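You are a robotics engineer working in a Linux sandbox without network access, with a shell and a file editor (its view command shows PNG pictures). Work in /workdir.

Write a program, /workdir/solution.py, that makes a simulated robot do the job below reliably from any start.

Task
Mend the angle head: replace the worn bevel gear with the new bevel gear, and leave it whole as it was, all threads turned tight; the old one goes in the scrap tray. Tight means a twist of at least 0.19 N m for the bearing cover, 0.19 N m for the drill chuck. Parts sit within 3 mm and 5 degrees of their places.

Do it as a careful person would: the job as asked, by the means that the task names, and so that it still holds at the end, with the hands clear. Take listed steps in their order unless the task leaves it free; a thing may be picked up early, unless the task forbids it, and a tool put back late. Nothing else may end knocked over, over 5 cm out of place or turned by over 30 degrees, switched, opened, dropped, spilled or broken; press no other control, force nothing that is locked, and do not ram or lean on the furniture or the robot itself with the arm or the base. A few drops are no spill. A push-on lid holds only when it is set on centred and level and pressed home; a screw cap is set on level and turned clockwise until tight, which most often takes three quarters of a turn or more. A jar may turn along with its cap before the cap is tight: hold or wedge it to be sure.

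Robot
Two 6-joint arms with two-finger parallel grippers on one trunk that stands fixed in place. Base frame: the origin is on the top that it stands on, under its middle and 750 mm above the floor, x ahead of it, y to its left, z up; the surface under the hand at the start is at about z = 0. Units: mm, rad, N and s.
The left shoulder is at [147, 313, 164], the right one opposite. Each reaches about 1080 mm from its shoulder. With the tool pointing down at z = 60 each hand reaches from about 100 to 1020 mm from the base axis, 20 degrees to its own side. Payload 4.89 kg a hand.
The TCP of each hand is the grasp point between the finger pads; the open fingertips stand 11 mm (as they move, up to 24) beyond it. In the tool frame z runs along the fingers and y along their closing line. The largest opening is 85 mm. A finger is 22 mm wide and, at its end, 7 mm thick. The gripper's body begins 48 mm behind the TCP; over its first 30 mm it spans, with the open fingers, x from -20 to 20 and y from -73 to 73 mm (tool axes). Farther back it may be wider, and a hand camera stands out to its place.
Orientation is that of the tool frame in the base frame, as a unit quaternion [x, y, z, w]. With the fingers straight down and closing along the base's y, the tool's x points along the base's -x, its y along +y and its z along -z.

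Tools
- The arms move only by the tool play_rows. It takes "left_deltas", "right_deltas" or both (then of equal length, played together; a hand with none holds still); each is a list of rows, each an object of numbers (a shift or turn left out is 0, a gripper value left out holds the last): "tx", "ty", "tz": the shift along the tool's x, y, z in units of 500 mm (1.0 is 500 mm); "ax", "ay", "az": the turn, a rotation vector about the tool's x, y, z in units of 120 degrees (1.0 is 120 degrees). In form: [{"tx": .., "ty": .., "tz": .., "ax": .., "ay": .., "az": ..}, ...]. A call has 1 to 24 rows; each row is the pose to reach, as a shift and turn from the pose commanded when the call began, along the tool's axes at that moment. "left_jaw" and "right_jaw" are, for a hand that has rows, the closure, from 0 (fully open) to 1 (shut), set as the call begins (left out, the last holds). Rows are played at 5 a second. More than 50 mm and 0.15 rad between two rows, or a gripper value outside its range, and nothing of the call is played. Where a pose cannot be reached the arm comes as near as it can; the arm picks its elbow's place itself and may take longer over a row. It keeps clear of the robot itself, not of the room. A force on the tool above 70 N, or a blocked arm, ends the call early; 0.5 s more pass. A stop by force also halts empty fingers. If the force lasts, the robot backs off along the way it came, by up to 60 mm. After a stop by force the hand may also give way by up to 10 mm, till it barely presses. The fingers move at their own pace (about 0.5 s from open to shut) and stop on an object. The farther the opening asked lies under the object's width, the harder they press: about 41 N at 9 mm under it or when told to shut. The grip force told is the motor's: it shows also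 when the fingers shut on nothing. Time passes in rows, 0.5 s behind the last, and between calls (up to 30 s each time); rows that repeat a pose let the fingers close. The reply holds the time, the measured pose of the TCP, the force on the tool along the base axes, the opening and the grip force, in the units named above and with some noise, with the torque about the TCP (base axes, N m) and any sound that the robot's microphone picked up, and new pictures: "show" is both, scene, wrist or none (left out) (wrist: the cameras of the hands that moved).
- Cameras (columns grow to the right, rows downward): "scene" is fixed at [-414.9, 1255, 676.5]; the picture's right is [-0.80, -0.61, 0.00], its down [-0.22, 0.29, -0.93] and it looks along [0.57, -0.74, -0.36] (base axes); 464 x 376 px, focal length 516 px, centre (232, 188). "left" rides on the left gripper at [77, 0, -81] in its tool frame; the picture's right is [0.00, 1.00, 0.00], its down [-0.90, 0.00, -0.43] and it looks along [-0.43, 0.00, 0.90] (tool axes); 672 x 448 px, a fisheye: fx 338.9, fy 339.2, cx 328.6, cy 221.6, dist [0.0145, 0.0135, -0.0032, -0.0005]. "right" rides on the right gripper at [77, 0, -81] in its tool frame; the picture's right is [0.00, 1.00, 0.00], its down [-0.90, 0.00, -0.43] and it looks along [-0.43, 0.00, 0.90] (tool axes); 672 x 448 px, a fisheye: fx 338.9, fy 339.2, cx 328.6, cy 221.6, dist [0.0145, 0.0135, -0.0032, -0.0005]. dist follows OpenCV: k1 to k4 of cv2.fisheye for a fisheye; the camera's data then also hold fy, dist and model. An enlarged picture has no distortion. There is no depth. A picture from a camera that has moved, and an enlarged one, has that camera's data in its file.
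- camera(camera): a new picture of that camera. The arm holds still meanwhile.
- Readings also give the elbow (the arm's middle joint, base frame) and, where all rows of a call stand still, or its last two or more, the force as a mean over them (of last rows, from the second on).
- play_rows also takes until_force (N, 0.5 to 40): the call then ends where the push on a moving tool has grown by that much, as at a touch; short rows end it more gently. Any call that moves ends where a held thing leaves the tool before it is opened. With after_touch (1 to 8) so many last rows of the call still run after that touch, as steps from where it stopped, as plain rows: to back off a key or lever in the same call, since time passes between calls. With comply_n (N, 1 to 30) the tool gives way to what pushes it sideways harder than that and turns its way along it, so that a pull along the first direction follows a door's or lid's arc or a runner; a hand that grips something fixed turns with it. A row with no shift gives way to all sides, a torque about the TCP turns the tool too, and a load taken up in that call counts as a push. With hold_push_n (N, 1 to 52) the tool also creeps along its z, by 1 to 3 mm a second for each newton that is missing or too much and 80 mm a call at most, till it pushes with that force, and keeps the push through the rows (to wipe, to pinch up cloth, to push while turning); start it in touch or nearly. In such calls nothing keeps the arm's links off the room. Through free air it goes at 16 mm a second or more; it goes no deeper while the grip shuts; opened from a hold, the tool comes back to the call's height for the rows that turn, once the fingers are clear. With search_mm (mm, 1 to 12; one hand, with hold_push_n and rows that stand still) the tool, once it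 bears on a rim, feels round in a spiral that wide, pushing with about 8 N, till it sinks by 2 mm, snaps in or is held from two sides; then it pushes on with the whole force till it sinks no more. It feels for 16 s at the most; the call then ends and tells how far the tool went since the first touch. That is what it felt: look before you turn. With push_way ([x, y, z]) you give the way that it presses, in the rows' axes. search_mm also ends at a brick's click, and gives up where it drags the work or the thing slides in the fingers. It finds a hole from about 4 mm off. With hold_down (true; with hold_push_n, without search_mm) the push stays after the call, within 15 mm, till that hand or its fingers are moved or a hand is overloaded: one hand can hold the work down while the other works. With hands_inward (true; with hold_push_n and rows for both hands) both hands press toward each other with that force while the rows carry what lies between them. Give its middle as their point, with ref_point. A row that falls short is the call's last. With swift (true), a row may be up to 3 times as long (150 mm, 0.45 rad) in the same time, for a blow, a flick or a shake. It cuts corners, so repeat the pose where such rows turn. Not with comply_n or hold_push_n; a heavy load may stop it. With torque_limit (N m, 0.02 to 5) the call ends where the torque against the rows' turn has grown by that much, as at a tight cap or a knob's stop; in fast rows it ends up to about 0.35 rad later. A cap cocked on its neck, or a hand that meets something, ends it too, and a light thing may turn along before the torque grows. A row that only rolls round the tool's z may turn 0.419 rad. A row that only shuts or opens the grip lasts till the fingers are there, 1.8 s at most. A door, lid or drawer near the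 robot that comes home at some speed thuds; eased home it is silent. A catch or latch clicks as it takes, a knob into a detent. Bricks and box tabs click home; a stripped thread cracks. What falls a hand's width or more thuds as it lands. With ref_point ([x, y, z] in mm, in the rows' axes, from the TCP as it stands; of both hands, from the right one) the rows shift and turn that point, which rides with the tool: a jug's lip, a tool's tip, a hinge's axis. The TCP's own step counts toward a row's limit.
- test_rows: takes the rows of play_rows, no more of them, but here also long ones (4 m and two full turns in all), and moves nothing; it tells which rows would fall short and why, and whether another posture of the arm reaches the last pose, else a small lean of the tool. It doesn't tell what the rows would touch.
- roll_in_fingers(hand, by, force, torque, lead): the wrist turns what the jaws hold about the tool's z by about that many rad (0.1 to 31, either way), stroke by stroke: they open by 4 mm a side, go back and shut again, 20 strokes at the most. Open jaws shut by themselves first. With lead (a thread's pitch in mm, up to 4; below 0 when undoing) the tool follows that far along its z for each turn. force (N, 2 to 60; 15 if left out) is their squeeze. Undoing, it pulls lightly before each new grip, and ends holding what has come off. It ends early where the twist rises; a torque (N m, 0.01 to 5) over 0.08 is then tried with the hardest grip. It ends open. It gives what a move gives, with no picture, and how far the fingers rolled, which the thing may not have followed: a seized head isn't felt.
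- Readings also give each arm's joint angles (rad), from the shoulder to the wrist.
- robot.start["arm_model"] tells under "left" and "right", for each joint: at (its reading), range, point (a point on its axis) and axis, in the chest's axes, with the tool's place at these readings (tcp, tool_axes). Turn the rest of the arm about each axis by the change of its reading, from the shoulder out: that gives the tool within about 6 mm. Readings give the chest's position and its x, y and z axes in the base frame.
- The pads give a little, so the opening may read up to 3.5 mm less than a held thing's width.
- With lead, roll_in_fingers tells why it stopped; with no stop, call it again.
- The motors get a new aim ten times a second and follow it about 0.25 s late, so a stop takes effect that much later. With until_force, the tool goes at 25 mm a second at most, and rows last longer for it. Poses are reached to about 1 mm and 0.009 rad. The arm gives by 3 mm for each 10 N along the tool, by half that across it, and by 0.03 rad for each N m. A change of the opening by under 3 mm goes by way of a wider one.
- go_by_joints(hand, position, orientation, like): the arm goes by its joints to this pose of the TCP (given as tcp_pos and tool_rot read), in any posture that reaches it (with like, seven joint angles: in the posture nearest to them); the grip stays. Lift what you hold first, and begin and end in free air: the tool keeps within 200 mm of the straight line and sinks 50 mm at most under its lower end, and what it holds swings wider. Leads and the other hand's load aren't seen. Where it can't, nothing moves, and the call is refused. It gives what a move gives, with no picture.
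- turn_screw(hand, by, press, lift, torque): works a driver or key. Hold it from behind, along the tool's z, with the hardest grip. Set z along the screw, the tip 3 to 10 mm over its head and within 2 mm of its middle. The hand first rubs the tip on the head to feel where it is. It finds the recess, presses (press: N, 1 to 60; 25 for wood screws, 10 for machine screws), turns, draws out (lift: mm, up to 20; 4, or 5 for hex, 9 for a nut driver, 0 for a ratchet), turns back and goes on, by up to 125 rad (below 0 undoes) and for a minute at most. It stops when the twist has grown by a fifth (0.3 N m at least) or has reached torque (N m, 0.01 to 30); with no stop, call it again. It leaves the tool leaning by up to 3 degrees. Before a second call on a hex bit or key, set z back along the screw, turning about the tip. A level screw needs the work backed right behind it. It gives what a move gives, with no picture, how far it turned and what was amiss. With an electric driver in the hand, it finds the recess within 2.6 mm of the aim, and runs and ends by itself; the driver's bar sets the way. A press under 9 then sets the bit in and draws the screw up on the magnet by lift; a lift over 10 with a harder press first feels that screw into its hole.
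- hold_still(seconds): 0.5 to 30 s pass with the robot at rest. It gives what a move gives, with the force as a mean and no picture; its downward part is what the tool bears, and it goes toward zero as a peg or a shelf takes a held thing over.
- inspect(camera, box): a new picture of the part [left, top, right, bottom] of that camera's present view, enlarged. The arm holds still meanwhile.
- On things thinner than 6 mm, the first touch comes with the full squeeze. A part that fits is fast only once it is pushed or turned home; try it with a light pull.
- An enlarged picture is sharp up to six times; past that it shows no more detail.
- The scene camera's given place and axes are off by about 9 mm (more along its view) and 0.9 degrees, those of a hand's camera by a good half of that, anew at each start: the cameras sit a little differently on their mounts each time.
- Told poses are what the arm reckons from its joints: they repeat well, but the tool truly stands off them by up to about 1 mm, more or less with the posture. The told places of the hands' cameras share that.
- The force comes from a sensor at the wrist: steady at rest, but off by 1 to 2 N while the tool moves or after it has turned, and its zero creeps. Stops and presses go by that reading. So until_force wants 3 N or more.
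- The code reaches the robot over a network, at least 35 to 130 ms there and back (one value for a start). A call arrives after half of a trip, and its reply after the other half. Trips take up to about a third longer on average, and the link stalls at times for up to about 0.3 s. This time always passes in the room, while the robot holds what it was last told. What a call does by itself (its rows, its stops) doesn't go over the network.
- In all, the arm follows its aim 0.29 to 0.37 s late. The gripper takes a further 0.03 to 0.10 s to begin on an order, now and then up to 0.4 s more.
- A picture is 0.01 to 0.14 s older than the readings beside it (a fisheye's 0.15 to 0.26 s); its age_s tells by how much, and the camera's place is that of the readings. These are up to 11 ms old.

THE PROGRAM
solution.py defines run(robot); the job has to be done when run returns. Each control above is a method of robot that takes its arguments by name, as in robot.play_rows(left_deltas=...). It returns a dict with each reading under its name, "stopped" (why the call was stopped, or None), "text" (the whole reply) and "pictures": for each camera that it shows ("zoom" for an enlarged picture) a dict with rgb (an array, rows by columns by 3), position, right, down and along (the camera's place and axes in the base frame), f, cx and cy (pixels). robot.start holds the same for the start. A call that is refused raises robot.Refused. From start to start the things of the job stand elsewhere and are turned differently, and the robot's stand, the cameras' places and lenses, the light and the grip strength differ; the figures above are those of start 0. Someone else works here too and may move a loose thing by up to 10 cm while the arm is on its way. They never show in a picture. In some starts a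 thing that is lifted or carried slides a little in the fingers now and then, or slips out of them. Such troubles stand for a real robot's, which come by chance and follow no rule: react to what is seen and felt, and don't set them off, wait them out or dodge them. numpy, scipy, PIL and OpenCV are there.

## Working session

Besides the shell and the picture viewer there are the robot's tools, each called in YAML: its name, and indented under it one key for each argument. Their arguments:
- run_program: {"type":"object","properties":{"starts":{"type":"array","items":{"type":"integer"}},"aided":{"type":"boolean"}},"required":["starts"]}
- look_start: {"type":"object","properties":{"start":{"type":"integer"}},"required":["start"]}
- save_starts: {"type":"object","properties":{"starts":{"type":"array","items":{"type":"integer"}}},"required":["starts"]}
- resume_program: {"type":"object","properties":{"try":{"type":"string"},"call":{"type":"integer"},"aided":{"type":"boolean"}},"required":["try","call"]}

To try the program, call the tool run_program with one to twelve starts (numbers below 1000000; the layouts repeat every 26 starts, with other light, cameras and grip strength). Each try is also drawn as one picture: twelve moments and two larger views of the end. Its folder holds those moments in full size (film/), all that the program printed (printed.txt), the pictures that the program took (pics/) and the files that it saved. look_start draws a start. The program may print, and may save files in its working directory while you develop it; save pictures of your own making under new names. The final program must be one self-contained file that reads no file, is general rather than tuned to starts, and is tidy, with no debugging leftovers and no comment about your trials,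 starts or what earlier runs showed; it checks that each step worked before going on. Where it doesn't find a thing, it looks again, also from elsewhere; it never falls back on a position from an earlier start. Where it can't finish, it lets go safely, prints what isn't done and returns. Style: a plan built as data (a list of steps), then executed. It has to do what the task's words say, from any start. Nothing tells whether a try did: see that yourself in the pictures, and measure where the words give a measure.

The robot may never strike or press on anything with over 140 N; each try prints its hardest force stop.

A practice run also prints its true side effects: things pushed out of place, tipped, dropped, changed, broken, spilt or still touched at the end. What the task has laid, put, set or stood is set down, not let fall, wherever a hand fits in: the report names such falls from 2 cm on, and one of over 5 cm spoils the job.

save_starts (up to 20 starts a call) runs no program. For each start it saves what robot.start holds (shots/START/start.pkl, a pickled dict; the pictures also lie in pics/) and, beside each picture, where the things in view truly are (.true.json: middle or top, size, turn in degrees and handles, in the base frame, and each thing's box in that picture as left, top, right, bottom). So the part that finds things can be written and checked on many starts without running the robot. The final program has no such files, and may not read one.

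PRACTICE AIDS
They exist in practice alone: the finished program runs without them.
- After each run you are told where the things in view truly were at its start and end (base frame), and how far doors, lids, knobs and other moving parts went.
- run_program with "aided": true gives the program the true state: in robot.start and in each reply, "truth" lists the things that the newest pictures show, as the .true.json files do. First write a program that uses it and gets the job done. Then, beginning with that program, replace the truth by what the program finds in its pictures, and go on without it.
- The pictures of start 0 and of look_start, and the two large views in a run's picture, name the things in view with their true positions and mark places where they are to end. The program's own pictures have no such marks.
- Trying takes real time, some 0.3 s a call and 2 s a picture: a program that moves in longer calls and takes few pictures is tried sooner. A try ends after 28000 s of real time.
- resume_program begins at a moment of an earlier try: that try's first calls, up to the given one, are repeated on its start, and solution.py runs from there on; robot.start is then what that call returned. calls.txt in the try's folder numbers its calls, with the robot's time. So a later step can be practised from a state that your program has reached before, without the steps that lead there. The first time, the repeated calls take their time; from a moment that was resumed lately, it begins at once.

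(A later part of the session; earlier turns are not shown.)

```bash
cd /workdir && cat src/30_vision* src/40_bench*
```

```text
# ---------------------------------------------------------------------------- seeing

def ramp(values, low, high):
    return np.clip((values - low) / (high - low), 0, 1)


def disc(size):
    return cv2.getStructuringElement(cv2.MORPH_ELLIPSE, (size, size))


def colour_shares(level):
    """How much each pixel looks like each colour of the job, from its logarithmic levels."""
    warm, yellow = level[..., 0] - level[..., 1], level[..., 1] - level[..., 2]
    shares = {
        "red": ramp(np.minimum(warm - yellow, warm), 0.2, 0.6),
        "green": ramp(np.minimum(-warm, 2.4 * yellow), 0.15, 0.35),
        "blue": ramp(np.minimum(-yellow, 0.03 - warm), 0.07, 0.2),
        "brass": ramp(np.minimum(yellow - warm, 0.35 + 1.5 * warm), 0.15, 0.5),
        "rust": ramp(np.minimum(warm, yellow), 0.1, 0.3) * ramp(np.abs(warm - yellow), 0.45, 0.25),
    }
    plain = ramp(np.ptp(level, axis=-1), 0.75, 0.45) * ramp(shares["blue"] + shares["green"], 1, 0)
    shares["black"] = plain * ramp(level.max(-1), -0.45, -1.2)
    shares["steel"] = ramp(shares["red"] + shares["rust"], 1, 0)
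    return shares


class View:
    """A picture of the hand camera, with the bench's colour taken as grey."""

    def __init__(self, picture, mount, grey):
        self.lens = picture
        self.told = frame(np.c_[picture["right"], picture["down"], picture["along"]],
                          picture["position"])
        self.pose = self.told @ mount
        smooth = cv2.GaussianBlur(picture["rgb"].astype(np.float32), (0, 0), 0.8)
        self.level = np.log((smooth + 4) / (grey + 4)).astype(np.float32)
        self.shares = colour_shares(self.level)
        self.clear = np.ones(smooth.shape[:2], np.float32)

    def hide(self, corners):
        """Mark what a solid with these corners covers."""
        cv2.fillConvexPoly(self.clear, cv2.convexHull(self.project(corners).astype(np.int32)), 0)

    def fill_teeth(self, colour, distance):
        """Close the gaps between a gear's teeth, so that its outline is round."""
        size = int(5 * self.lens["f"] / distance) | 1
        self.shares[colour] = cv2.morphologyEx(self.shares[colour], cv2.MORPH_CLOSE, disc(size))

    def project(self, points):
        return project(self.lens, self.pose, points)

    def sample(self, image, points):
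        """Values of an image of this view at a two-dimensional array of points."""
        return cv2.remap(image, self.project(points).astype(np.float32), None, cv2.INTER_LINEAR)

    def edges(self, shape, pose, reach):
        """Edges within reach of the outline: the outline's points, the normals of the planes
        through the camera that their edges lie in, and how many points were in sight."""
        eye = carry(inverse(pose), self.pose[:3, 3])
        points, outward = shape.outline(eye)
        if not len(points):
            return points, outward, 0
        offsets = np.arange(-reach - 0.6, reach + 0.65, 0.1)
        lines = carry(pose, points[:, None] + outward[:, None] * offsets[:, None])
        blur = max(2.0, 12 * gap(eye, shape.middle) / self.lens["f"])
        fall, step = (-2.5 * blur * ndimage.gaussian_filter1d(self.sample(image, lines), blur, 1, 1)
                      for image in (self.shares[shape.colour], self.level))
        clear = ndimage.minimum_filter1d(self.sample(self.clear, lines), 11) > 0.99
        strength = clear * (fall + (reach < 3) * 0.6 * np.tanh(np.linalg.norm(step, axis=-1) / 0.6))
        best = np.arange(len(points)), (strength * np.exp(-(offsets / reach) ** 2)).argmax(1)
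        in_sight = clear[:, len(offsets) // 2]
        found = in_sight & (strength[best] > 0.2)
        edge = carry(inverse(self.pose), lines[best])
        outward = outward @ (inverse(self.pose) @ pose)[:3, :3].T
        return points[found], unit(np.cross(edge, np.cross(outward, edge)))[found], in_sight.sum()

    def match(self, shape, pose, reach):
        """Slide a part over the bench to where its coloured area and that area's edges match the
        picture best. Gives the pose, its merit, and the contrast between the area and its border."""
        eye, middle = self.pose[:3, 3], carry(pose, shape.middle)
        right = unit(np.cross(self.pose[:3, 1], middle - eye))
        down = unit(np.cross(middle - eye, right))
        steps = np.arange(-40 - reach, 41 + reach)
        screen = middle + steps[:, None, None] * down + steps[:, None] * right
        rays = unit(screen[reach:reach + 81, reach:reach + 81].reshape(-1, 3) - eye) @ pose[:3, :3]
        area = shape.cast(carry(inverse(pose), eye), rays)[0].reshape(81, 81).astype(np.float32)
        border = cv2.dilate(area, disc(5)) - area
        clear = self.sample(self.clear, screen)
        share = clear * self.sample(self.shares[shape.colour], screen)
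        inside, around = (cv2.matchTemplate(share, zone, cv2.TM_CCORR)
                          / np.maximum(cv2.matchTemplate(clear, zone, cv2.TM_CCORR), 0.6 * zone.sum() + 20)
                          for zone in (area, border))
        contrast, outline = inside - 1.5 * around, edge_field(area[..., None])
        merit = 0.5 * contrast + cv2.matchTemplate(
            edge_field(self.sample(self.level, screen)), outline / np.sum(outline ** 2 + 1e-4), cv2.TM_CCORR)
        row, column = np.unravel_index(merit.argmax(), merit.shape)
        ray = screen[row + 40, column + 40] - eye
        return (shift(*(eye + ray * (middle[2] - eye[2]) / ray[2] - middle)) @ pose,
                merit[row, column], contrast[row, column])


def edge_field(image):
    """At each sharp edge of an image a unit vector at twice the edge's angle; little elsewhere."""
    dx, dy = (cv2.Scharr(image, -1, *order).reshape(image.shape) / 32 for order in ((1, 0), (0, 1)))
    field = np.dstack([np.mean(dx * dx - dy * dy, -1), np.mean(2 * dx * dy, -1)])
    return field / (np.linalg.norm(field, axis=-1, keepdims=True) + 0.01)


def project(lens, camera, points):
    seen = carry(inverse(camera), points)
    if "dist" in lens:
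        aside = np.hypot(seen[..., :1], seen[..., 1:2]) + 1e-9
        angle = np.minimum(np.arctan2(aside, seen[..., 2:]), 1.5)
        scale = angle * np.polyval([*lens["dist"][::-1], 1], angle ** 2) / aside
    else:
        scale = 1 / np.maximum(seen[..., 2:], 1)
    return seen[..., :2] * scale * [lens["f"], lens.get("fy", lens["f"])] + [lens["cx"], lens["cy"]]


def misfit(edges, part_in_camera):
    points, planes, _ = edges
    return np.sum(carry(part_in_camera, points) * planes, axis=1)


def solve(residuals, x, scale):
    """Robust least squares that also keeps each unknown near zero, give or take one."""
    for _ in range(4):
        errors = residuals(x)
        slopes = np.array([(residuals(x + step) - errors) * 1e4 for step in np.eye(len(x)) / 1e4])
        weighed = slopes / (1 + (errors / scale) ** 2)
        x = x - np.linalg.solve(weighed @ slopes.T + np.eye(len(x)) / 4, weighed @ errors + x / 4)
    return x


def fit(shape, views, pose, ways, reaches=(4, 2, 1, 0.7)):
    """Refine a part's pose on its outline. Each of the ways is a likely error: a shift and a
    turn, in the part's axes and about its middle. Gives the pose and a score from 0 to 1."""
    def moved(x):
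        return pose @ about(shape.middle, nudge(x @ ways))

    def residuals(x):
        placed = moved(x)
        return np.concatenate([misfit(e, inverse(v.pose) @ placed) for e, v in zip(edges, views)])

    x = np.zeros(len(ways))
    for reach in reaches:
        edges = [view.edges(shape, moved(x), reach) for view in views]
        x = solve(residuals, x, reach / 4)
    outlined = np.sum(np.abs(residuals(x)) < 0.45) / max(sum(count for *_, count in edges), 40)
    contrast = np.mean([view.match(shape, moved(x), 0)[2] for view in views])
    return moved(x), float(outlined * ramp(contrast, 0.05, 0.3))


def calibrate(views, chuck):
    """From views of the closed head and the chuck's rough pose: how the camera truly sits on its
    mount, the chuck's pose, and the share of its outline that fits."""
    spread = np.array([4, 4, 8, 0.01, 0.01, 0.01, 10, 10, 0.03])
    seen = [(CHUCK.shape, np.eye(4)), (COVER.shape, shift(z=COVER.seat - CHUCK.seat))]

    def unknowns(x):
        return nudge((x * spread)[:6]), shift(*(x * spread)[6:]) @ chuck

    def residuals(x):
        mount, pose = unknowns(x)
        return np.concatenate([misfit(e, inverse(view.told @ mount) @ pose @ below)
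                               for view, below, e in edges])

    edges = []
    for view in views:
        alone = fit(CHUCK.shape, [view], view.match(CHUCK.shape, chuck, 32)[0], 8 * np.eye(3, 6))[0]
        edges.append((view, np.eye(4), view.edges(CHUCK.shape, alone, 1)))
    x = solve(residuals, np.zeros(9), 10)
    for reach in (2, 1, 0.7):
        mount, pose = unknowns(x)
        for view in views:
            view.pose = view.told @ mount
        edges = [(view, below, view.edges(shape, pose @ below, reach))
                 for view in views for shape, below in seen]
        x = solve(residuals, x, reach / 4)
    return *unknowns(x), np.sum(np.abs(residuals(x)) < 0.45) / max(sum(e[2] for *_, e in edges), 40)


def best(fits):
    return max(fits, key=lambda found: found[1])


def best_fit(shape, views, starts, ways):
    """The best fit from any of the starting poses; the first good one will do."""
    fits = []
    for start, reaches in itertools.product(starts, [(1.5, 0.7), (4, 2, 1, 0.7)]):
        fits.append(fit(shape, views, start, ways, reaches))
        if fits[-1][1] > 0.92:
            break
    return best(fits)


def leaning(shape, spot, angle, heading, floor=0.0):
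    """A part on the floor with its middle over the spot and its axis leaning toward the heading."""
    pose = turn(z=heading) @ turn(y=angle) @ shift(*-shape.middle)
    return shift(*spot[:2], floor - carry(pose, shape.skin)[:, 2].min()) @ pose


def headings_for(angle, count):
    """So many ways for a part to lean by this angle, or one if its axis is upright."""
    return np.arange(count if math.sin(angle) > 0.1 else 1) * math.tau / count


def squared(part, pose):
    """The same pose of a round part, with its y level and the bearing's upper face as its top."""
    middle, axis = carry(pose, part.shape.middle), pose[:3, 2]
    if part is BEARING and axis[2] < 0:
        axis = -axis
    return (shift(*middle) @ turn(z=math.atan2(axis[1], axis[0]))
            @ turn(y=math.acos(np.clip(axis[2], -1, 1))) @ shift(*-part.shape.middle))


def heading_of(pose):
    """Where a squared pose leans to."""
    return math.atan2(-pose[0, 1], pose[1, 1])


def locate(part, shape, views, guess, floor):
    """A loose part's pose in enlarged views (the nearest last), however it lies, and the score."""
    near = views[-1]

    def matches(angle, count):
        """The likeliest few of so many rough poses at this lean."""
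        found = [near.match(shape, leaning(shape, carry(guess, shape.middle), angle, heading, floor), 45)
                 for heading in headings_for(angle, count)]
        return [pose for pose, merit, _ in sorted(found, key=lambda f: -f[1])[:count // 5] if merit > 0.1]

    def resting(start):
        """Fit on the floor: only the place and the heading are free."""
        ways = np.zeros((3, 6))
        ways[:2, :3], ways[2, 3:] = 5 * start[:2, :3], 0.2 * start[2, :3]
        pose, score = best_fit(shape, [near], [start], ways)
        others = [best_fit(shape, [view], [pose], ways / 4) for view in views[:-1]]
        return pose, min([score] + [s + 0.1 * (2.5 - gap(p[:3, 3], pose[:3, 3])) for p, s in others])

    def propped(start):
        """Fit at any lean and height, which is less likely; and on the floor again from there."""
        pose, score = best_fit(shape, views, [start], np.diag([5, 5, 5, 0.2, 0.2, 0]))
        pose = squared(part, pose)
        lift = carry(pose, shape.skin)[:, 2].min() - floor
        rest = min(part.rests, key=lambda angle: abs(angle - lean(pose)))
        level = leaning(shape, carry(pose, shape.middle), rest, heading_of(pose), floor)
        return best([(pose, score - 0.05 - max(-0.02 * lift, min(0.015 * lift, 0.15))),
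                     resting(near.match(shape, level, 10)[0])])

    start = near.match(shape, guess, 45)[0]
    fits = [resting(start) if lean(guess) < 0.02 else propped(start)]
    if best(fits)[1] < 0.9:
        fits += [resting(pose) for angle in part.rests for pose in matches(angle, 32)]
        starts = [pose for pose, _ in sorted(fits, key=lambda found: -found[1])[:3]]
        starts += [pose for angle in (0.45, 0.9, 1.4, 2.7) for pose in matches(angle, 12)]
        fits += map(propped, starts)
    return best(fits)

# ---------------------------------------------------------------------------- the bench

CELL = 3.0
CORNER = np.array([-150.0, -450.0])
HEADINGS = np.arange(24) * math.tau / 24
ATTITUDES = list(itertools.product(HEADINGS, (0, 0.3, -0.3, 0.6, -0.6), (0, 0.3, -0.3)))
GRID = CORNER + CELL * np.stack(np.mgrid[:300, :450], -1)


def layer(z):
    return np.dstack([GRID, np.full(GRID.shape[:2], float(z))])


def away(point):
    """Each cell's distance from a point."""
    return np.linalg.norm(GRID - np.asarray(point)[:2], axis=-1)


def cell_of(points):
    index = np.rint((np.asarray(points)[..., :2] - CORNER) / CELL).astype(int)
    return np.clip(index[..., 0], 0, GRID.shape[0] - 1), np.clip(index[..., 1], 0, GRID.shape[1] - 1)


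def room(free):
    """Each cell's distance from the nearest cell that isn't free."""
    return CELL * cv2.distanceTransform(free.astype(np.uint8), cv2.DIST_L2, 5)


def blurred(plan, radius):
    return cv2.GaussianBlur(plan, (0, 0), radius / CELL)


def largest(mask):
    labels, count = ndimage.label(mask)
    return labels == 1 + np.bincount(labels.ravel())[1:].argmax() if count else mask


def main_patch(mask, radius):
    """The largest stretch of the mask in which a disc of this radius can move about."""
    return room(~largest(room(mask) > radius)) < radius + CELL


def bare_bench(view):
    """The cells that a view shows as grey and smooth."""
    level = view.sample(view.level, layer(0))
    rough = cv2.morphologyEx(level, cv2.MORPH_GRADIENT, np.ones((3, 3))).mean(-1)
    return ((view.sample(view.clear, layer(0)) > 0.99) & (np.ptp(level, axis=-1) < 0.22)
            & (rough < 0.1) & (level.mean(-1) > -0.8))


def paint(plan, points, value):
    """Fill in the plan under a solid with these corners."""
    corners = np.column_stack(cell_of(points)[::-1]).astype(np.int32)
    return cv2.fillConvexPoly(plan, cv2.convexHull(corners), value)


def footprint(points):
    return paint(np.zeros(GRID.shape[:2]), points, 1) > 0


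def head_heights(offsets, heading):
    """The height of the emptied head and its stand at these offsets from the spindle."""
    along, aside = np.moveaxis(offsets @ turn(z=heading)[:2, :2], -1, 0)
    blocks = [top * ((back < along) & (along < front) & (np.abs(aside) < half_width))
              for back, front, half_width, top in HEAD_BLOCKS]
    drums = [top * (np.hypot(along, aside) < radius) for radius, top in HEAD_DRUMS]
< truncated lines 325-342 >
...VER.seat, 25), ("green", 6, 50)]
        score = np.prod([blurred(view.sample(view.shares[colour] * view.clear, layer(z)), radius)
                         for view in views for colour, z, radius in stack], axis=0)
        if score.max() ** (1 / (3 * len(views))) < 0.12:
            raise Setback("the angle head isn't to be seen")
        return GRID.reshape(-1, 2)[score.argmax()]

    def chart(self, views, axis):
        """Enter the head, and whatever else keeps the bench from being bare in all of the views."""
        green, near = views[-1].sample(views[-1].shares["green"], layer(8)), away(axis) < 130
        heading = max(np.arange(0, math.tau, 0.02),
                      key=lambda h: green[near] @ (head_heights(GRID[near] - axis, h) > 0))
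        head = head_heights(GRID - axis, heading)
        self.axis, self.plate = axis, head >= PLATE_TOP
        bulk = np.dstack([GRID, np.where(away(axis) < 20, CHUCK.seat + CHUCK.shape.height, head)])[head > 0]
        eye = views[-1].pose[:3, 3]
        covered = footprint(np.r_[bulk, eye + (bulk - eye) * eye[2] / (eye[2] - bulk[:, 2:])])
        parts = [footprint(carry(pose, part.shape.skin)) for part, pose in self.poses.items()]
        known = room(~np.any([covered, self.tray, *parts], axis=0)) < 20
        bare = np.any([main_patch(bare_bench(view) | known, 8) for view in views], axis=0)
        beyond = room(~ndimage.binary_fill_holes(main_patch(bare, 24)))
        self.clutter = ~ndimage.binary_fill_holes((room(beyond < 32) > 32) | (room(self.robot <= 0) < 50))
        # Beyond the head stand cards that lean away from the robot: they rise with depth, and their
        # sides are steep. What stands on the right arm's own side is passed over at a safe height.
        depth = CELL * np.cumsum(self.clutter & (GRID[..., 0] > GRID[self.plate][:, 0].max()), axis=0)
        cards = np.minimum(2 * ndimage.maximum_filter1d(depth, 31, axis=1), 290)
        self.fixed = np.max([self.robot, head, cards * (cards > 45),
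                             self.clutter * np.where(GRID[..., 1] < 0, 135, 60)], axis=0)

    def find_tray(self, view):
        """Enter the red tray if the view shows all of it."""
        rim, foot = (view.sample(view.shares["red"], layer(z)) > 0.4 for z in (TRAY_RIM, 2))
        cells = GRID[largest(room(ndimage.binary_fill_holes(rim & foot)) > CELL)]
        if len(cells) * CELL ** 2 > 5000:
            middle, size, angle = cv2.minAreaRect(cells.astype(np.float32))
            if 80 < min(size) and 110 < max(size) < 150:
                self.tray = footprint(cv2.boxPoints((middle, np.add(size, 2 * CELL), angle)))
                return True
        return False

    def sightings(self, view, part, least=0.003):
        """Places where a wide view shows a patch of the part's colour and size, likeliest first."""
        shape = part.shape
        share = view.sample(view.shares[shape.colour] * view.clear, layer(min(shape.height, 20)))
        if part is BEARING:
            steel = view.sample(view.shares["steel"] * view.clear, layer(20)) * (room(self.tray) > 9)
            share = np.where(room(~self.tray) < 15, steel, share)
        score = blurred(share, 0.5 * shape.radius) - 1.3 * blurred(share, 1.4 * shape.radius)
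        peaks = ((score == ndimage.maximum_filter(score, 13)) & (score > least)
                 & (room(self.clutter) < 15) & (self.robot <= 0))
        if part in self.poses:
            score = score / (1 + away(self.poses[part][:2, 3]) / 200)
        return list(GRID[peaks][np.argsort(-score[peaks])])

    def follow_moves(self, view):
        """Shift each loose part that a wide view shows to have gone to a place near by."""
        for part, pose in self.poses.items():
            in_sight = view.sample(view.clear, carry(pose, part.shape.bands)).min() > 0.99
            if in_sight and not self.on_spindle(part):
                middle = carry(pose, part.shape.middle)[:2]
                spot = min(self.sightings(view, part, 0.08), key=lambda s: gap(s, middle), default=middle)
                if 15 < gap(spot, middle) < 130:
                    self.poses[part] = shift(*(spot - middle)) @ pose

    def floor(self, spot):
        return TRAY_FLOOR if self.tray[cell_of(spot)] else PLATE_TOP * self.plate[cell_of(spot)]

    def on_spindle(self, part):
        pose = self.poses.get(part)
        return (pose is not None and gap(pose[:2, 3], self.axis) < 4 and lean(pose) < 0.15
                and 30 < pose[2, 3] < SPINDLE_TOP)

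    def seated(self, part, height):
        return self.on_spindle(part) and abs(self.poses[part][2, 3] - height) < 2.5

    def has_room_for(self, part, pose):
        """A part can't lie inside of what stands on the bench; the clutter's edge is a rough one."""
        middle = carry(pose, part.shape.middle)
        lowest = ndimage.minimum_filter(self.fixed, 3)[cell_of(middle)]
        return middle[2] > lowest or 0 < room(self.clutter)[cell_of(middle)] < 20

    def in_tray(self, part):
        middle = carry(self.poses[part], part.shape.middle)
        return room(self.tray)[cell_of(middle)] > 15 and middle[2] < TRAY_RIM

    def heights(self, without=None):
        """The height of everything but one part."""
        bands = [band for part, pose in self.poses.items() if part is not without
                 for band in carry(pose, part.shape.bands)]
        parts = np.zeros(GRID.shape[:2])
        for band in sorted(bands, key=lambda points: points[:, 2].max()):
            paint(parts, band, band[:, 2].max())
        tray = np.where(room(self.tray) > 9, TRAY_FLOOR, (TRAY_RIM + 1) * self.tray)
        return np.max([self.fixed, parts, tray], axis=0)

    def free_spots(self, part, need, count):
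        """Spots with so much bare bench round them, or else the most, the handiest first."""
        space = room((self.heights(part) <= 0) & (away(LEFT_BASE) > 110) & (away((0, 0)) > 110))
        cost = (away(self.axis) + 12 * np.maximum(need - space, 0)
                + 4 * np.maximum(np.abs(GRID[..., 0] - self.axis[0] - 25) - 65, 0))
        cost[(away(SHOULDER) > 850) | (away(SHOULDER) < 400) | (space < 40)] = np.inf
        return spread_out(cost, count, 45)

    def neighbours(self, part):
        """The parts on the bench that lie within a finger's breadth or two of it, nearest first."""
        distance = room(~footprint(carry(self.poses[part], part.shape.skin)))
        gaps = {other: distance[cell_of(carry(pose, other.shape.skin))].min()
                for other, pose in self.poses.items()
                if other is not part and not self.on_spindle(other) and not self.in_tray(other)}
        return [other for other in sorted(gaps, key=gaps.get) if gaps[other] < 35]

    def ways_out(self, part):
        """Short shifts over the bench, first those that give the part the most room on the way."""
        points = carry(self.poses[part], part.shape.skin)
        space = room(self.heights(part) <= points[:, 2].min() + 3)
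        ways = [carry(turn(z=heading), (30, 0, 0)) for heading in HEADINGS]
        ways.sort(key=lambda way: -sum(np.sqrt(space[cell_of(points + share * way)]).sum()
                                       for share in (0.25, 0.5, 0.75, 1)))
        return [shift(*way) for way in ways[:6]]

    def tray_spots(self, part):
        space = room(self.tray & (self.heights(part) < 10))
        return spread_out(np.where(space > 22, -space, np.inf), 7, 14)


def spread_out(cost, count, distance):
    spots = []
    while len(spots) < count and np.isfinite(cost.min()):
        spots.append(GRID.reshape(-1, 2)[cost.argmin()])
        cost = np.where(away(spots[-1]) < distance, np.inf, cost)
    return spots


def effort(route):
    """A route's length, with its high stretches counted for more."""
    return np.linalg.norm(np.diff(route[:, :3, 3], axis=0), axis=1) @ route[1:, 2, 3]


class Obstacles:
    """Tests poses of the hand against a plan of heights, and against the grips that have failed."""

    def __init__(self, heights, failed=()):
        self.failed = failed
        barred = 98 * (away(LEFT_BASE) < 95)     # the controller keeps the hand out of here
        heights = np.maximum(heights, barred).astype(np.float32)
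        self.tight, self.loose = cv2.dilate(heights, disc(3)), cv2.dilate(heights, disc(9))

    def headroom(self, poses, opening, load=np.zeros((0, 3))):
        """For each pose, the least height of the arm and its load over what is next to them, and
        over what is a little farther off; minus infinity where the arm can't take the pose."""
        headroom = np.full((2, len(poses)), -np.inf)
        possible = np.flatnonzero(Posture.of(poses).possible)
        skin = np.r_[hand_skin(round(opening)), load]
        for first in range(0, len(possible), 100):
            chunk = possible[first:first + 100]
            hands = skin @ poses[chunk, :3, :3].transpose(0, 2, 1) + poses[chunk, None, :3, 3]
            points = np.concatenate([hands, Posture.of(poses[chunk]).skin()], axis=1)
            cells = cell_of(points)
            headroom[:, chunk] = [(points[..., 2] - plan[cells]).min(1)
                                  for plan in (self.tight, self.loose)]
        return headroom

    def finger_room(self, hands, width, opening):
        """The headroom of fingers that shut from the opening to this width."""
        tips = fingertip(opening)
        pads = itertools.product((-PAD, 0, PAD), (-width / 2 - 3, width / 2 + 3), (tips, tips - 20))
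        return self.headroom(hands @ shift(z=fingertip(width) - tips), opening, list(pads))

    def route(self, start, goal, detour, opening, load):
        """Poses that lead to the goal, so far to one side of the straight line and over all that is
        in the way; none if that can't be done. A load stays as low as it can."""
        path = np.r_[[start], between(start, goal, 7)]
        level = path[:, :3, 3] * (1, 1, 0)
        gone, to_go = (np.linalg.norm(level - level[end], axis=1) for end in (0, -1))
        aside = np.sign(detour) * np.minimum(np.minimum(gone, to_go), abs(detour))
        path[:, :3, 3] += aside[:, None] * np.cross((0, 0, 1), unit(level[-1] - level[0]))
        margin = 14 if len(load) else 4
        if len(load):
            path[1:-1, 2, 3] = min(start[2, 3], goal[2, 3])
        for _ in range(4):
            for i, height in enumerate((path[:, 2, 3] - 1.5 * np.abs(gone - gone[1:-1, None])).max(1), 1):
                path[i] = eased(shift(z=height - path[i, 2, 3]) @ path[i])
            tight, loose = self.headroom(path, opening, load)
            cramped = (gone < 30) & (loose[0] < margin) | (to_go < 30) & (loose[-1] < margin)
            lack = np.where(cramped, -tight, margin - loose)[1:]
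            if lack.max() <= 0:
                return path[1:]
            if lack.max() > 160:
                break
            path[1:-1, 2, 3] += np.where(lack > 0, lack + 2, 0)[:-1]
        return []

    def awkwardness(self, hands, rise=10.0):
        """What it costs to grip with the hand in each of these poses and then rise so far."""
        raised = Posture.of(shift(z=rise) @ hands)
        failures = sum((np.linalg.norm(hands[:, :3, 3] - failed[:3, 3], axis=1) < 20)
                       & (np.linalg.norm(hands[:, :3, :3] - failed[:3, :3], axis=(1, 2)) < 0.6)
                       for failed in self.failed)
        cost = (2 * np.arccos(np.minimum(-hands[:, 2, 2], 1)) + 2 * np.abs(hands[:, 2, 1]) + failures
                + 0.1 * np.abs(raised.roll) + 0.03 * np.maximum(raised.stretch - EASY_STRETCH, 0))
        return np.where(raised.possible & (failures < 2), cost, np.inf)

    def holds(self, grip, poses, opening, rise=10.0):
        """For each slant at which a part in one of these poses can be gripped and raised so far:
        a cost and the best pose of the hand."""
        spins = np.array([turn(z=heading) for heading in HEADINGS])
        slanted = np.array([grip.hand(slant) for slant in grip.slants])
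        hands = np.array(poses)[:, None, None] @ spins[:, None] @ slanted
        downward = (hands[..., 2, 2] < -0.3) & (np.abs(hands[..., 2, 1]) < 0.55)
        (ranks, _, slants), hands = np.nonzero(downward), hands[downward]
        tight, loose = self.finger_room(hands, grip.width, opening)
        cost = self.awkwardness(hands, rise) + 0.1 * ranks + 0.5 * (loose < 1)
        usable = np.flatnonzero((tight > 1) & (cost < np.inf))
        return {grip.slants[slants[i]]: (cost[i], hands[i])
                for i in usable[np.argsort(-cost[usable])]}

    def drag(self, shape, pose, pulls):
        """A pose with the shut fingers' lowest corner on top of a part, and the first free pull."""
        points = carry(pose, shape.fine_skin)
        top = points[points[:, 2] > points[:, 2].max() - 1].mean(0)
        centred = np.array([stance(top, heading, tilt) @ turn(x=cant)
                            @ shift(-PAD * np.sign(tilt), -6 * np.sign(cant), -fingertip(0))
                            for heading, tilt, cant in ATTITUDES])
        for lead, pull in itertools.product((0, 0.15, 0.3), pulls):
            hands = shift(*lead * pull[:3, 3]) @ centred
            clear = np.minimum(*(self.headroom(poses, 0)[0] for poses in (hands, pull @ hands))) > 3
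            cost = np.where(clear, self.awkwardness(hands), np.inf)
            if cost.min() < np.inf:
                return hands[cost.argmin()], pull
        raise Setback("the fingers can't get at the part")

    def pinches(self, shape, pose):
        """Ways to nip a part from any side at all, the handiest first: the hand's pose, the
        part's width between the fingers, and their opening."""
        middle, options = carry(pose, shape.middle), []
        for heading, tilt, cant in ATTITUDES:
            hand = eased(stance(middle, heading_of(pose) + heading, tilt) @ turn(x=cant))
            points = carry(inverse(hand) @ pose, shape.fine_skin)
            sides = points[:, 1].min(), points[:, 1].max()
            one, other = (points[np.abs(points[:, 1] - side) < 0.8] for side in sides)
            width = sides[1] - sides[0]
            skew = gap(one.mean(0)[::2], other.mean(0)[::2]) / width
            depth = max(one[:, 2].min(), other[:, 2].min()) + 8 - fingertip(width)
            for aside in (0, -7, 7):
                x = (one[:, 0].mean() + other[:, 0].mean()) / 2 + aside
                if skew < 0.6 and max(np.abs(patch[:, 0] - x).min() for patch in (one, other)) < PAD - 4:
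                    nip = hand @ shift(x, sum(sides) / 2, depth)
                    cost = 3 * skew + 0.1 * abs(aside) + self.awkwardness(nip[None])[0]
                    options += [(cost, nip, width, width + 16), (cost + 0.8, nip, width, width + 8)]
        for cost, hand, width, opening in sorted(options, key=lambda option: option[0]):
            if cost < np.inf and self.finger_room(hand[None], width, opening)[0] > 1:
                yield hand, width, opening
```

```bash
cd /workdir && cat src/50_arm* src/55_turn* src/70_plan*
```

```text
# ---------------------------------------------------------------------------- moving

class Arm:
    """The right arm and its camera. Rows count from the commanded pose, so that is kept as aim."""

    def __init__(self, robot):
        self.robot, self.readings = robot, dict(robot.start)
        self.aim = self.pose
        self.lens = robot.start["pictures"]["right"]
        self.mount, self.grey = np.eye(4), np.full(3, 128.0)
        self.camera = inverse(self.pose) @ self.view(self.lens).told

    @property
    def pose(self):
        return frame(Rotation.from_quat(self.readings["right_tool_rot"]).as_matrix(),
                     self.readings["right_tcp_pos"])

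    @property
    def opening(self):
        return float(np.clip(self.readings["right_width"], 0, 85))

    @property
    def grips(self):
        return self.readings["right_grip_force"] > 6

    @property
    def down(self):
        """Straight down, in the axes of the rows."""
        return (-self.aim[2, :3]).tolist()

    def twist(self, axis):
        """The torque on the hand round an upright axis, in N m."""
        x, y = (self.pose[:2, 3] - axis) / 1000
        force = self.readings["right_force"]
        return self.readings["right_ft_torque"][2] + x * force[1] - y * force[0]

    def call(self, name, **arguments):
        try:
            reply = getattr(self.robot, name)(**arguments)
        except self.robot.Refused as refusal:
            raise Setback(f"{name} was refused: {refusal}") from None
        self.readings.update(reply)
        return reply

    def view(self, picture):
        view = View(picture, self.mount, self.grey)
        for box in finger_boxes(self.opening) + [PALM]:
            view.hide(carry(self.pose, list(itertools.product(*np.add(box, (-0.7, 0.7))))))
        return view

    def look(self, balance=False):
        """A wide view; with balance, its middle is taken to show mostly bare bench."""
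        picture = self.call("camera", camera="right")["pictures"]["right"]
        if balance:
            self.grey = np.median(picture["rgb"][100:330, 200:450].reshape(-1, 3), axis=0)
        return self.view(picture)

    def zoom(self, point, radius, part):
        """An enlarged view of what lies within the radius of a point."""
        camera = self.pose @ self.camera @ self.mount
        distance = gap(point, camera[:3, 3])
        size = np.array(self.lens["rgb"].shape[1::-1])
        half = int(np.clip(radius * self.lens["f"] / distance, 40, 200))
        middle = np.clip(project(self.lens, camera, point), half, size - half).astype(int)
        box = [int(edge) for edge in (*(middle - half), *(middle + half))]
        view = self.view(self.call("inspect", camera="right", box=box)["pictures"]["zoom"])
        if part in (WORN_GEAR, NEW_GEAR):
            view.fill_teeth(part.shape.colour, distance)
        return view

    def rows(self, poses):
        rows, previous = [], np.zeros(3)
        for pose in poses:
            step = inverse(self.aim) @ pose
            swing = rotvec(step)
            swing = previous = min(swing, swing - math.tau * unit(swing), key=lambda v: gap(v, previous))
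            numbers = np.r_[step[:3, 3] / 500, swing / math.radians(120)]
            rows.append(dict(zip(("tx", "ty", "tz", "ax", "ay", "az"), numbers.round(7).tolist())))
        return rows

    def allows(self, poses):
        """Whether the arm gets through these poses without meeting the robot itself."""
        some = [poses[i] for i in np.unique(np.linspace(0, len(poses) - 1, 16).round().astype(int))]
        return "fall short" not in self.call("test_rows", right_deltas=self.rows(some))["text"]

    def play(self, poses, opening=None, **options):
        """One call's worth of poses. Tells whether a limit given in the options ended it."""
        if opening is not None:
            options["right_jaw"] = float(np.clip(1 - opening / 85, 0, 1))
        reply = self.call("play_rows", right_deltas=self.rows(poses), **options)
        stopped, short = reply["stopped"] or "", "out of reach" in reply["text"]
        if "commanded pose" in stopped or short or "hold_push_n" in options:
            self.aim = self.pose
        elif stopped:
            self.aim = shift(z=self.pose[2, 3] - poses[-1][2, 3]) @ poses[-1]
        else:
            self.aim = poses[-1]
        if short or (stopped and "asked" not in stopped and "search_mm" not in options):
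            raise Setback(stopped or "the arm fell short")
        return bool(stopped)

    def move(self, *goals, stride=40, **options):
        """Go straight through one pose after the other, so many mm a row at most."""
        path = [pose for a, b in zip((self.aim, *goals), goals) for pose in between(a, b, stride)]
        poses, last = [], self.aim
        for pose, following in zip(path, path[1:]):
            if gap(last[:3, 3], following[:3, 3]) > stride or gap(last[:3, :3], following[:3, :3]) > 0.18:
                poses.append(last := pose)
        poses.append(path[-1])
        batch = 12 if max(gap(pose[:3, :3], self.aim[:3, :3]) for pose in poses) > 1.9 else 24
        return any(self.play(poses[i:i + batch], **options) for i in range(0, len(poses), batch))

    def feel(self, rise, force):
        """Go up or down slowly; tells whether something stood against it."""
        return self.move(shift(z=rise) @ self.aim, stride=4 if abs(rise) > 30 else 2, until_force=force)

    def jaws(self, opening, rows=1):
        self.play([self.aim] * rows, opening)

    def trust_readings(self, share):
        """In free air, take part of the difference between aim and reading as the aim's error."""
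        error = inverse(self.aim) @ self.pose
        if np.linalg.norm(error[:3, 3]) > 3:
            share = 1
        self.aim = self.aim @ nudge(share * np.r_[error[:3, 3], rotvec(error)])

    def line_up(self, goal):
        """Go to a pose near by, as exactly as the arm can."""
        for _ in range(4):
            self.play([*between(self.aim, goal, 15), goal])
            if gap(self.pose[:2, 3], goal[:2, 3]) < 0.4:
                break
            self.trust_readings(0.5)


def fold_left_arm(arm):
    """Tuck the left arm up and swing it back, which turns its shoulder away from the work."""
    model = arm.robot.start["arm_model"]["left"]
    now, back = arm.readings["left_joint angles"][0], 2.2
    for swing in np.linspace(now, back, 1 + math.ceil(abs(back - now) / 1.3)):
        angles = [float(swing), -0.55, 0.0, 1.65, 1.1, math.pi / 2, 0.0]
        pose = shift(*arm.readings["chest position"])
        for axis, point, was, angle in zip(model["axis"], model["point"], model["at"], angles):
            pose = pose @ about(point, turn(*np.multiply(axis, angle - was)))
        pose = pose @ frame(np.transpose(model["tool_axes"]), model["tcp"])
        arm.call("go_by_joints", hand="left", position=pose[:3, 3].tolist(), like=angles,
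                 orientation=Rotation.from_matrix(pose[:3, :3]).as_quat().tolist())
    if abs(arm.readings["left_joint angles"][0] - back) > 0.2:
        raise Setback("the left arm didn't swing back")


class Turning:
    """Turns a threaded part stroke by stroke: grip, swing round the spindle, open, swing back."""

    TWIST, LEAST_TWIST = 0.3, 0.25       # N m to tighten with, and to accept; the task asks for 0.19

    def __init__(self, arm, part, axis, height, hand, first, last):
        self.arm, self.part, self.axis, self.height = arm, part, axis, height
        self.hand, self.first, self.last = hand, first, last
        self.width, self.stroke = part.grips[0].width, last - first
        self.rate = 0.41 if hand[2, 2] < -0.9999 else 0.14
        self.feed = part.pitch * self.stroke / math.tau
        self.most_strokes = math.ceil((part.thread + 2.5 * part.pitch) / self.feed)

    def stance(self, heading):
        return shift(*self.axis, self.height) @ turn(z=heading) @ self.hand

    def held(self):
        """The pose that the part would have if it were fixed in the hand."""
        return self.arm.pose @ inverse(self.hand)

    def swing(self, start, angle, rise=0.0, rate=None):
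        shares = np.linspace(0, 1, 1 + math.ceil(abs(angle) / (rate or self.rate)))
        return [start @ inverse(self.hand) @ shift(z=s * rise) @ turn(z=s * angle) @ self.hand
                for s in shares]

    def regrip(self, heading, squeeze):
        arm, aimed = self.arm, self.arm.aim @ inverse(self.hand)
        middle = (self.first + self.last) / 2
        now = middle + wrap(math.atan2(aimed[1, 0], aimed[0, 0]) - middle)
        arm.jaws(self.width + 9)
        arm.play(self.swing(self.stance(now), heading - now))
        arm.trust_readings(0.5)
        arm.jaws(self.width - squeeze)
        if abs(arm.opening - self.width) > 3:
            raise Setback(f"the fingers didn't close on the {self.part.name}")

    def centre(self, before, after):
        """The gripped part has pulled the hand round its true axis: move the estimate there."""
        spin = (after @ inverse(before))[:2, :2]
        centre = np.linalg.solve(np.eye(2) - spin, after[:2, 3] - spin @ before[:2, 3])
        self.axis += 0.4 * np.clip(centre - self.axis, -2, 2)

    def undo(self):
        """Unscrew till the part follows a light pull, and leave it resting on the spindle."""
        arm, part, pull = self.arm, self.part, 3.5
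        for count in range(self.most_strokes):
            self.regrip(self.first, squeeze=8 if count else 12)
            before = self.held()
            if count == 0:
                arm.play(self.swing(arm.aim, 0.1, rate=0.025))
            poses = self.swing(arm.aim, self.stroke - 0.1 * (count == 0), self.feed)
            arm.play(poses[1:] + [shift(z=pull) @ poses[-1]] * 3)
            if self.held()[2, 3] - before[2, 3] > self.feed + 0.65 * pull:
                arm.move(shift(z=-pull) @ arm.aim)
                arm.jaws(self.width + 16)
                return
            self.centre(before, self.held())
            self.height = min(self.height + self.feed, part.seat + part.thread)
        raise Setback(f"the {part.name} doesn't come off its thread")

    def do_up(self):
        """Run the part down with a light grip, then tighten it with a firm one. Gives the twist."""
        arm, part = self.arm, self.part
        for _ in range(self.most_strokes):
            self.regrip(self.last, squeeze=4.5)
            before = self.held()
            if not arm.play(self.swing(arm.aim, -self.stroke, -self.feed - 1)[1:], torque_limit=0.2):
                self.centre(before, self.held())
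                self.height = max(self.height - self.feed, part.seat)
                continue
            self.regrip((self.first + self.last) / 2 + 0.22, squeeze=12)
            arm.play([arm.aim] * 3)
            slack = arm.twist(self.axis)
            if arm.play(self.swing(arm.aim, -0.44, rate=0.02)[1:], torque_limit=self.TWIST):
                arm.play([arm.aim] * 3)
                twist = abs(arm.twist(self.axis) - slack)
                if twist >= self.LEAST_TWIST:
                    arm.jaws(self.width + 16)
                    return twist
        raise Setback(f"the {part.name} doesn't get tight")


PLAN = [
    (Job.make_room,),
    (Job.survey,),
    (Job.find_spindle,),
    (Job.have_ready, NEW_GEAR),
    (Job.take_off, CHUCK),
    (Job.take_off, COVER),
    (Job.take_off, BEARING),
    (Job.scrap, WORN_GEAR),
    (Job.put_on, NEW_GEAR),
    (Job.put_on, BEARING),
    (Job.put_on, COVER),
    (Job.screw_tight, COVER),
    (Job.put_on, CHUCK),
    (Job.screw_tight, CHUCK),
    (Job.scrap, WORN_GEAR),
    (Job.withdraw,),
]
ATTEMPTS = 8


def describe(step):
    action, *parts = step
    return action.__doc__.format(*(part.name for part in parts))


def attempt(job, step):
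    """Do one step, starting it afresh after each setback. Tells whether it got done."""
    action, *parts = step
    for _ in range(ATTEMPTS):
        try:
            action(job, *parts)
            return True
        except Setback as setback:
            print(f"Setback in '{describe(step)}': {setback}")
        try:
            job.recover()
        except Setback as setback:
            print(f"Setback while getting clear: {setback}")
    return False


def run(robot):
    job = Job(robot)
    for index, step in enumerate(PLAN):
        if not attempt(job, step):
            attempt(job, PLAN[-1])
            print("Not done:", "; ".join(describe(left) for left in PLAN[index:-1]))
            return
    print("Done: the new gear is in, the head is closed tight and the worn gear is in the tray.")
```

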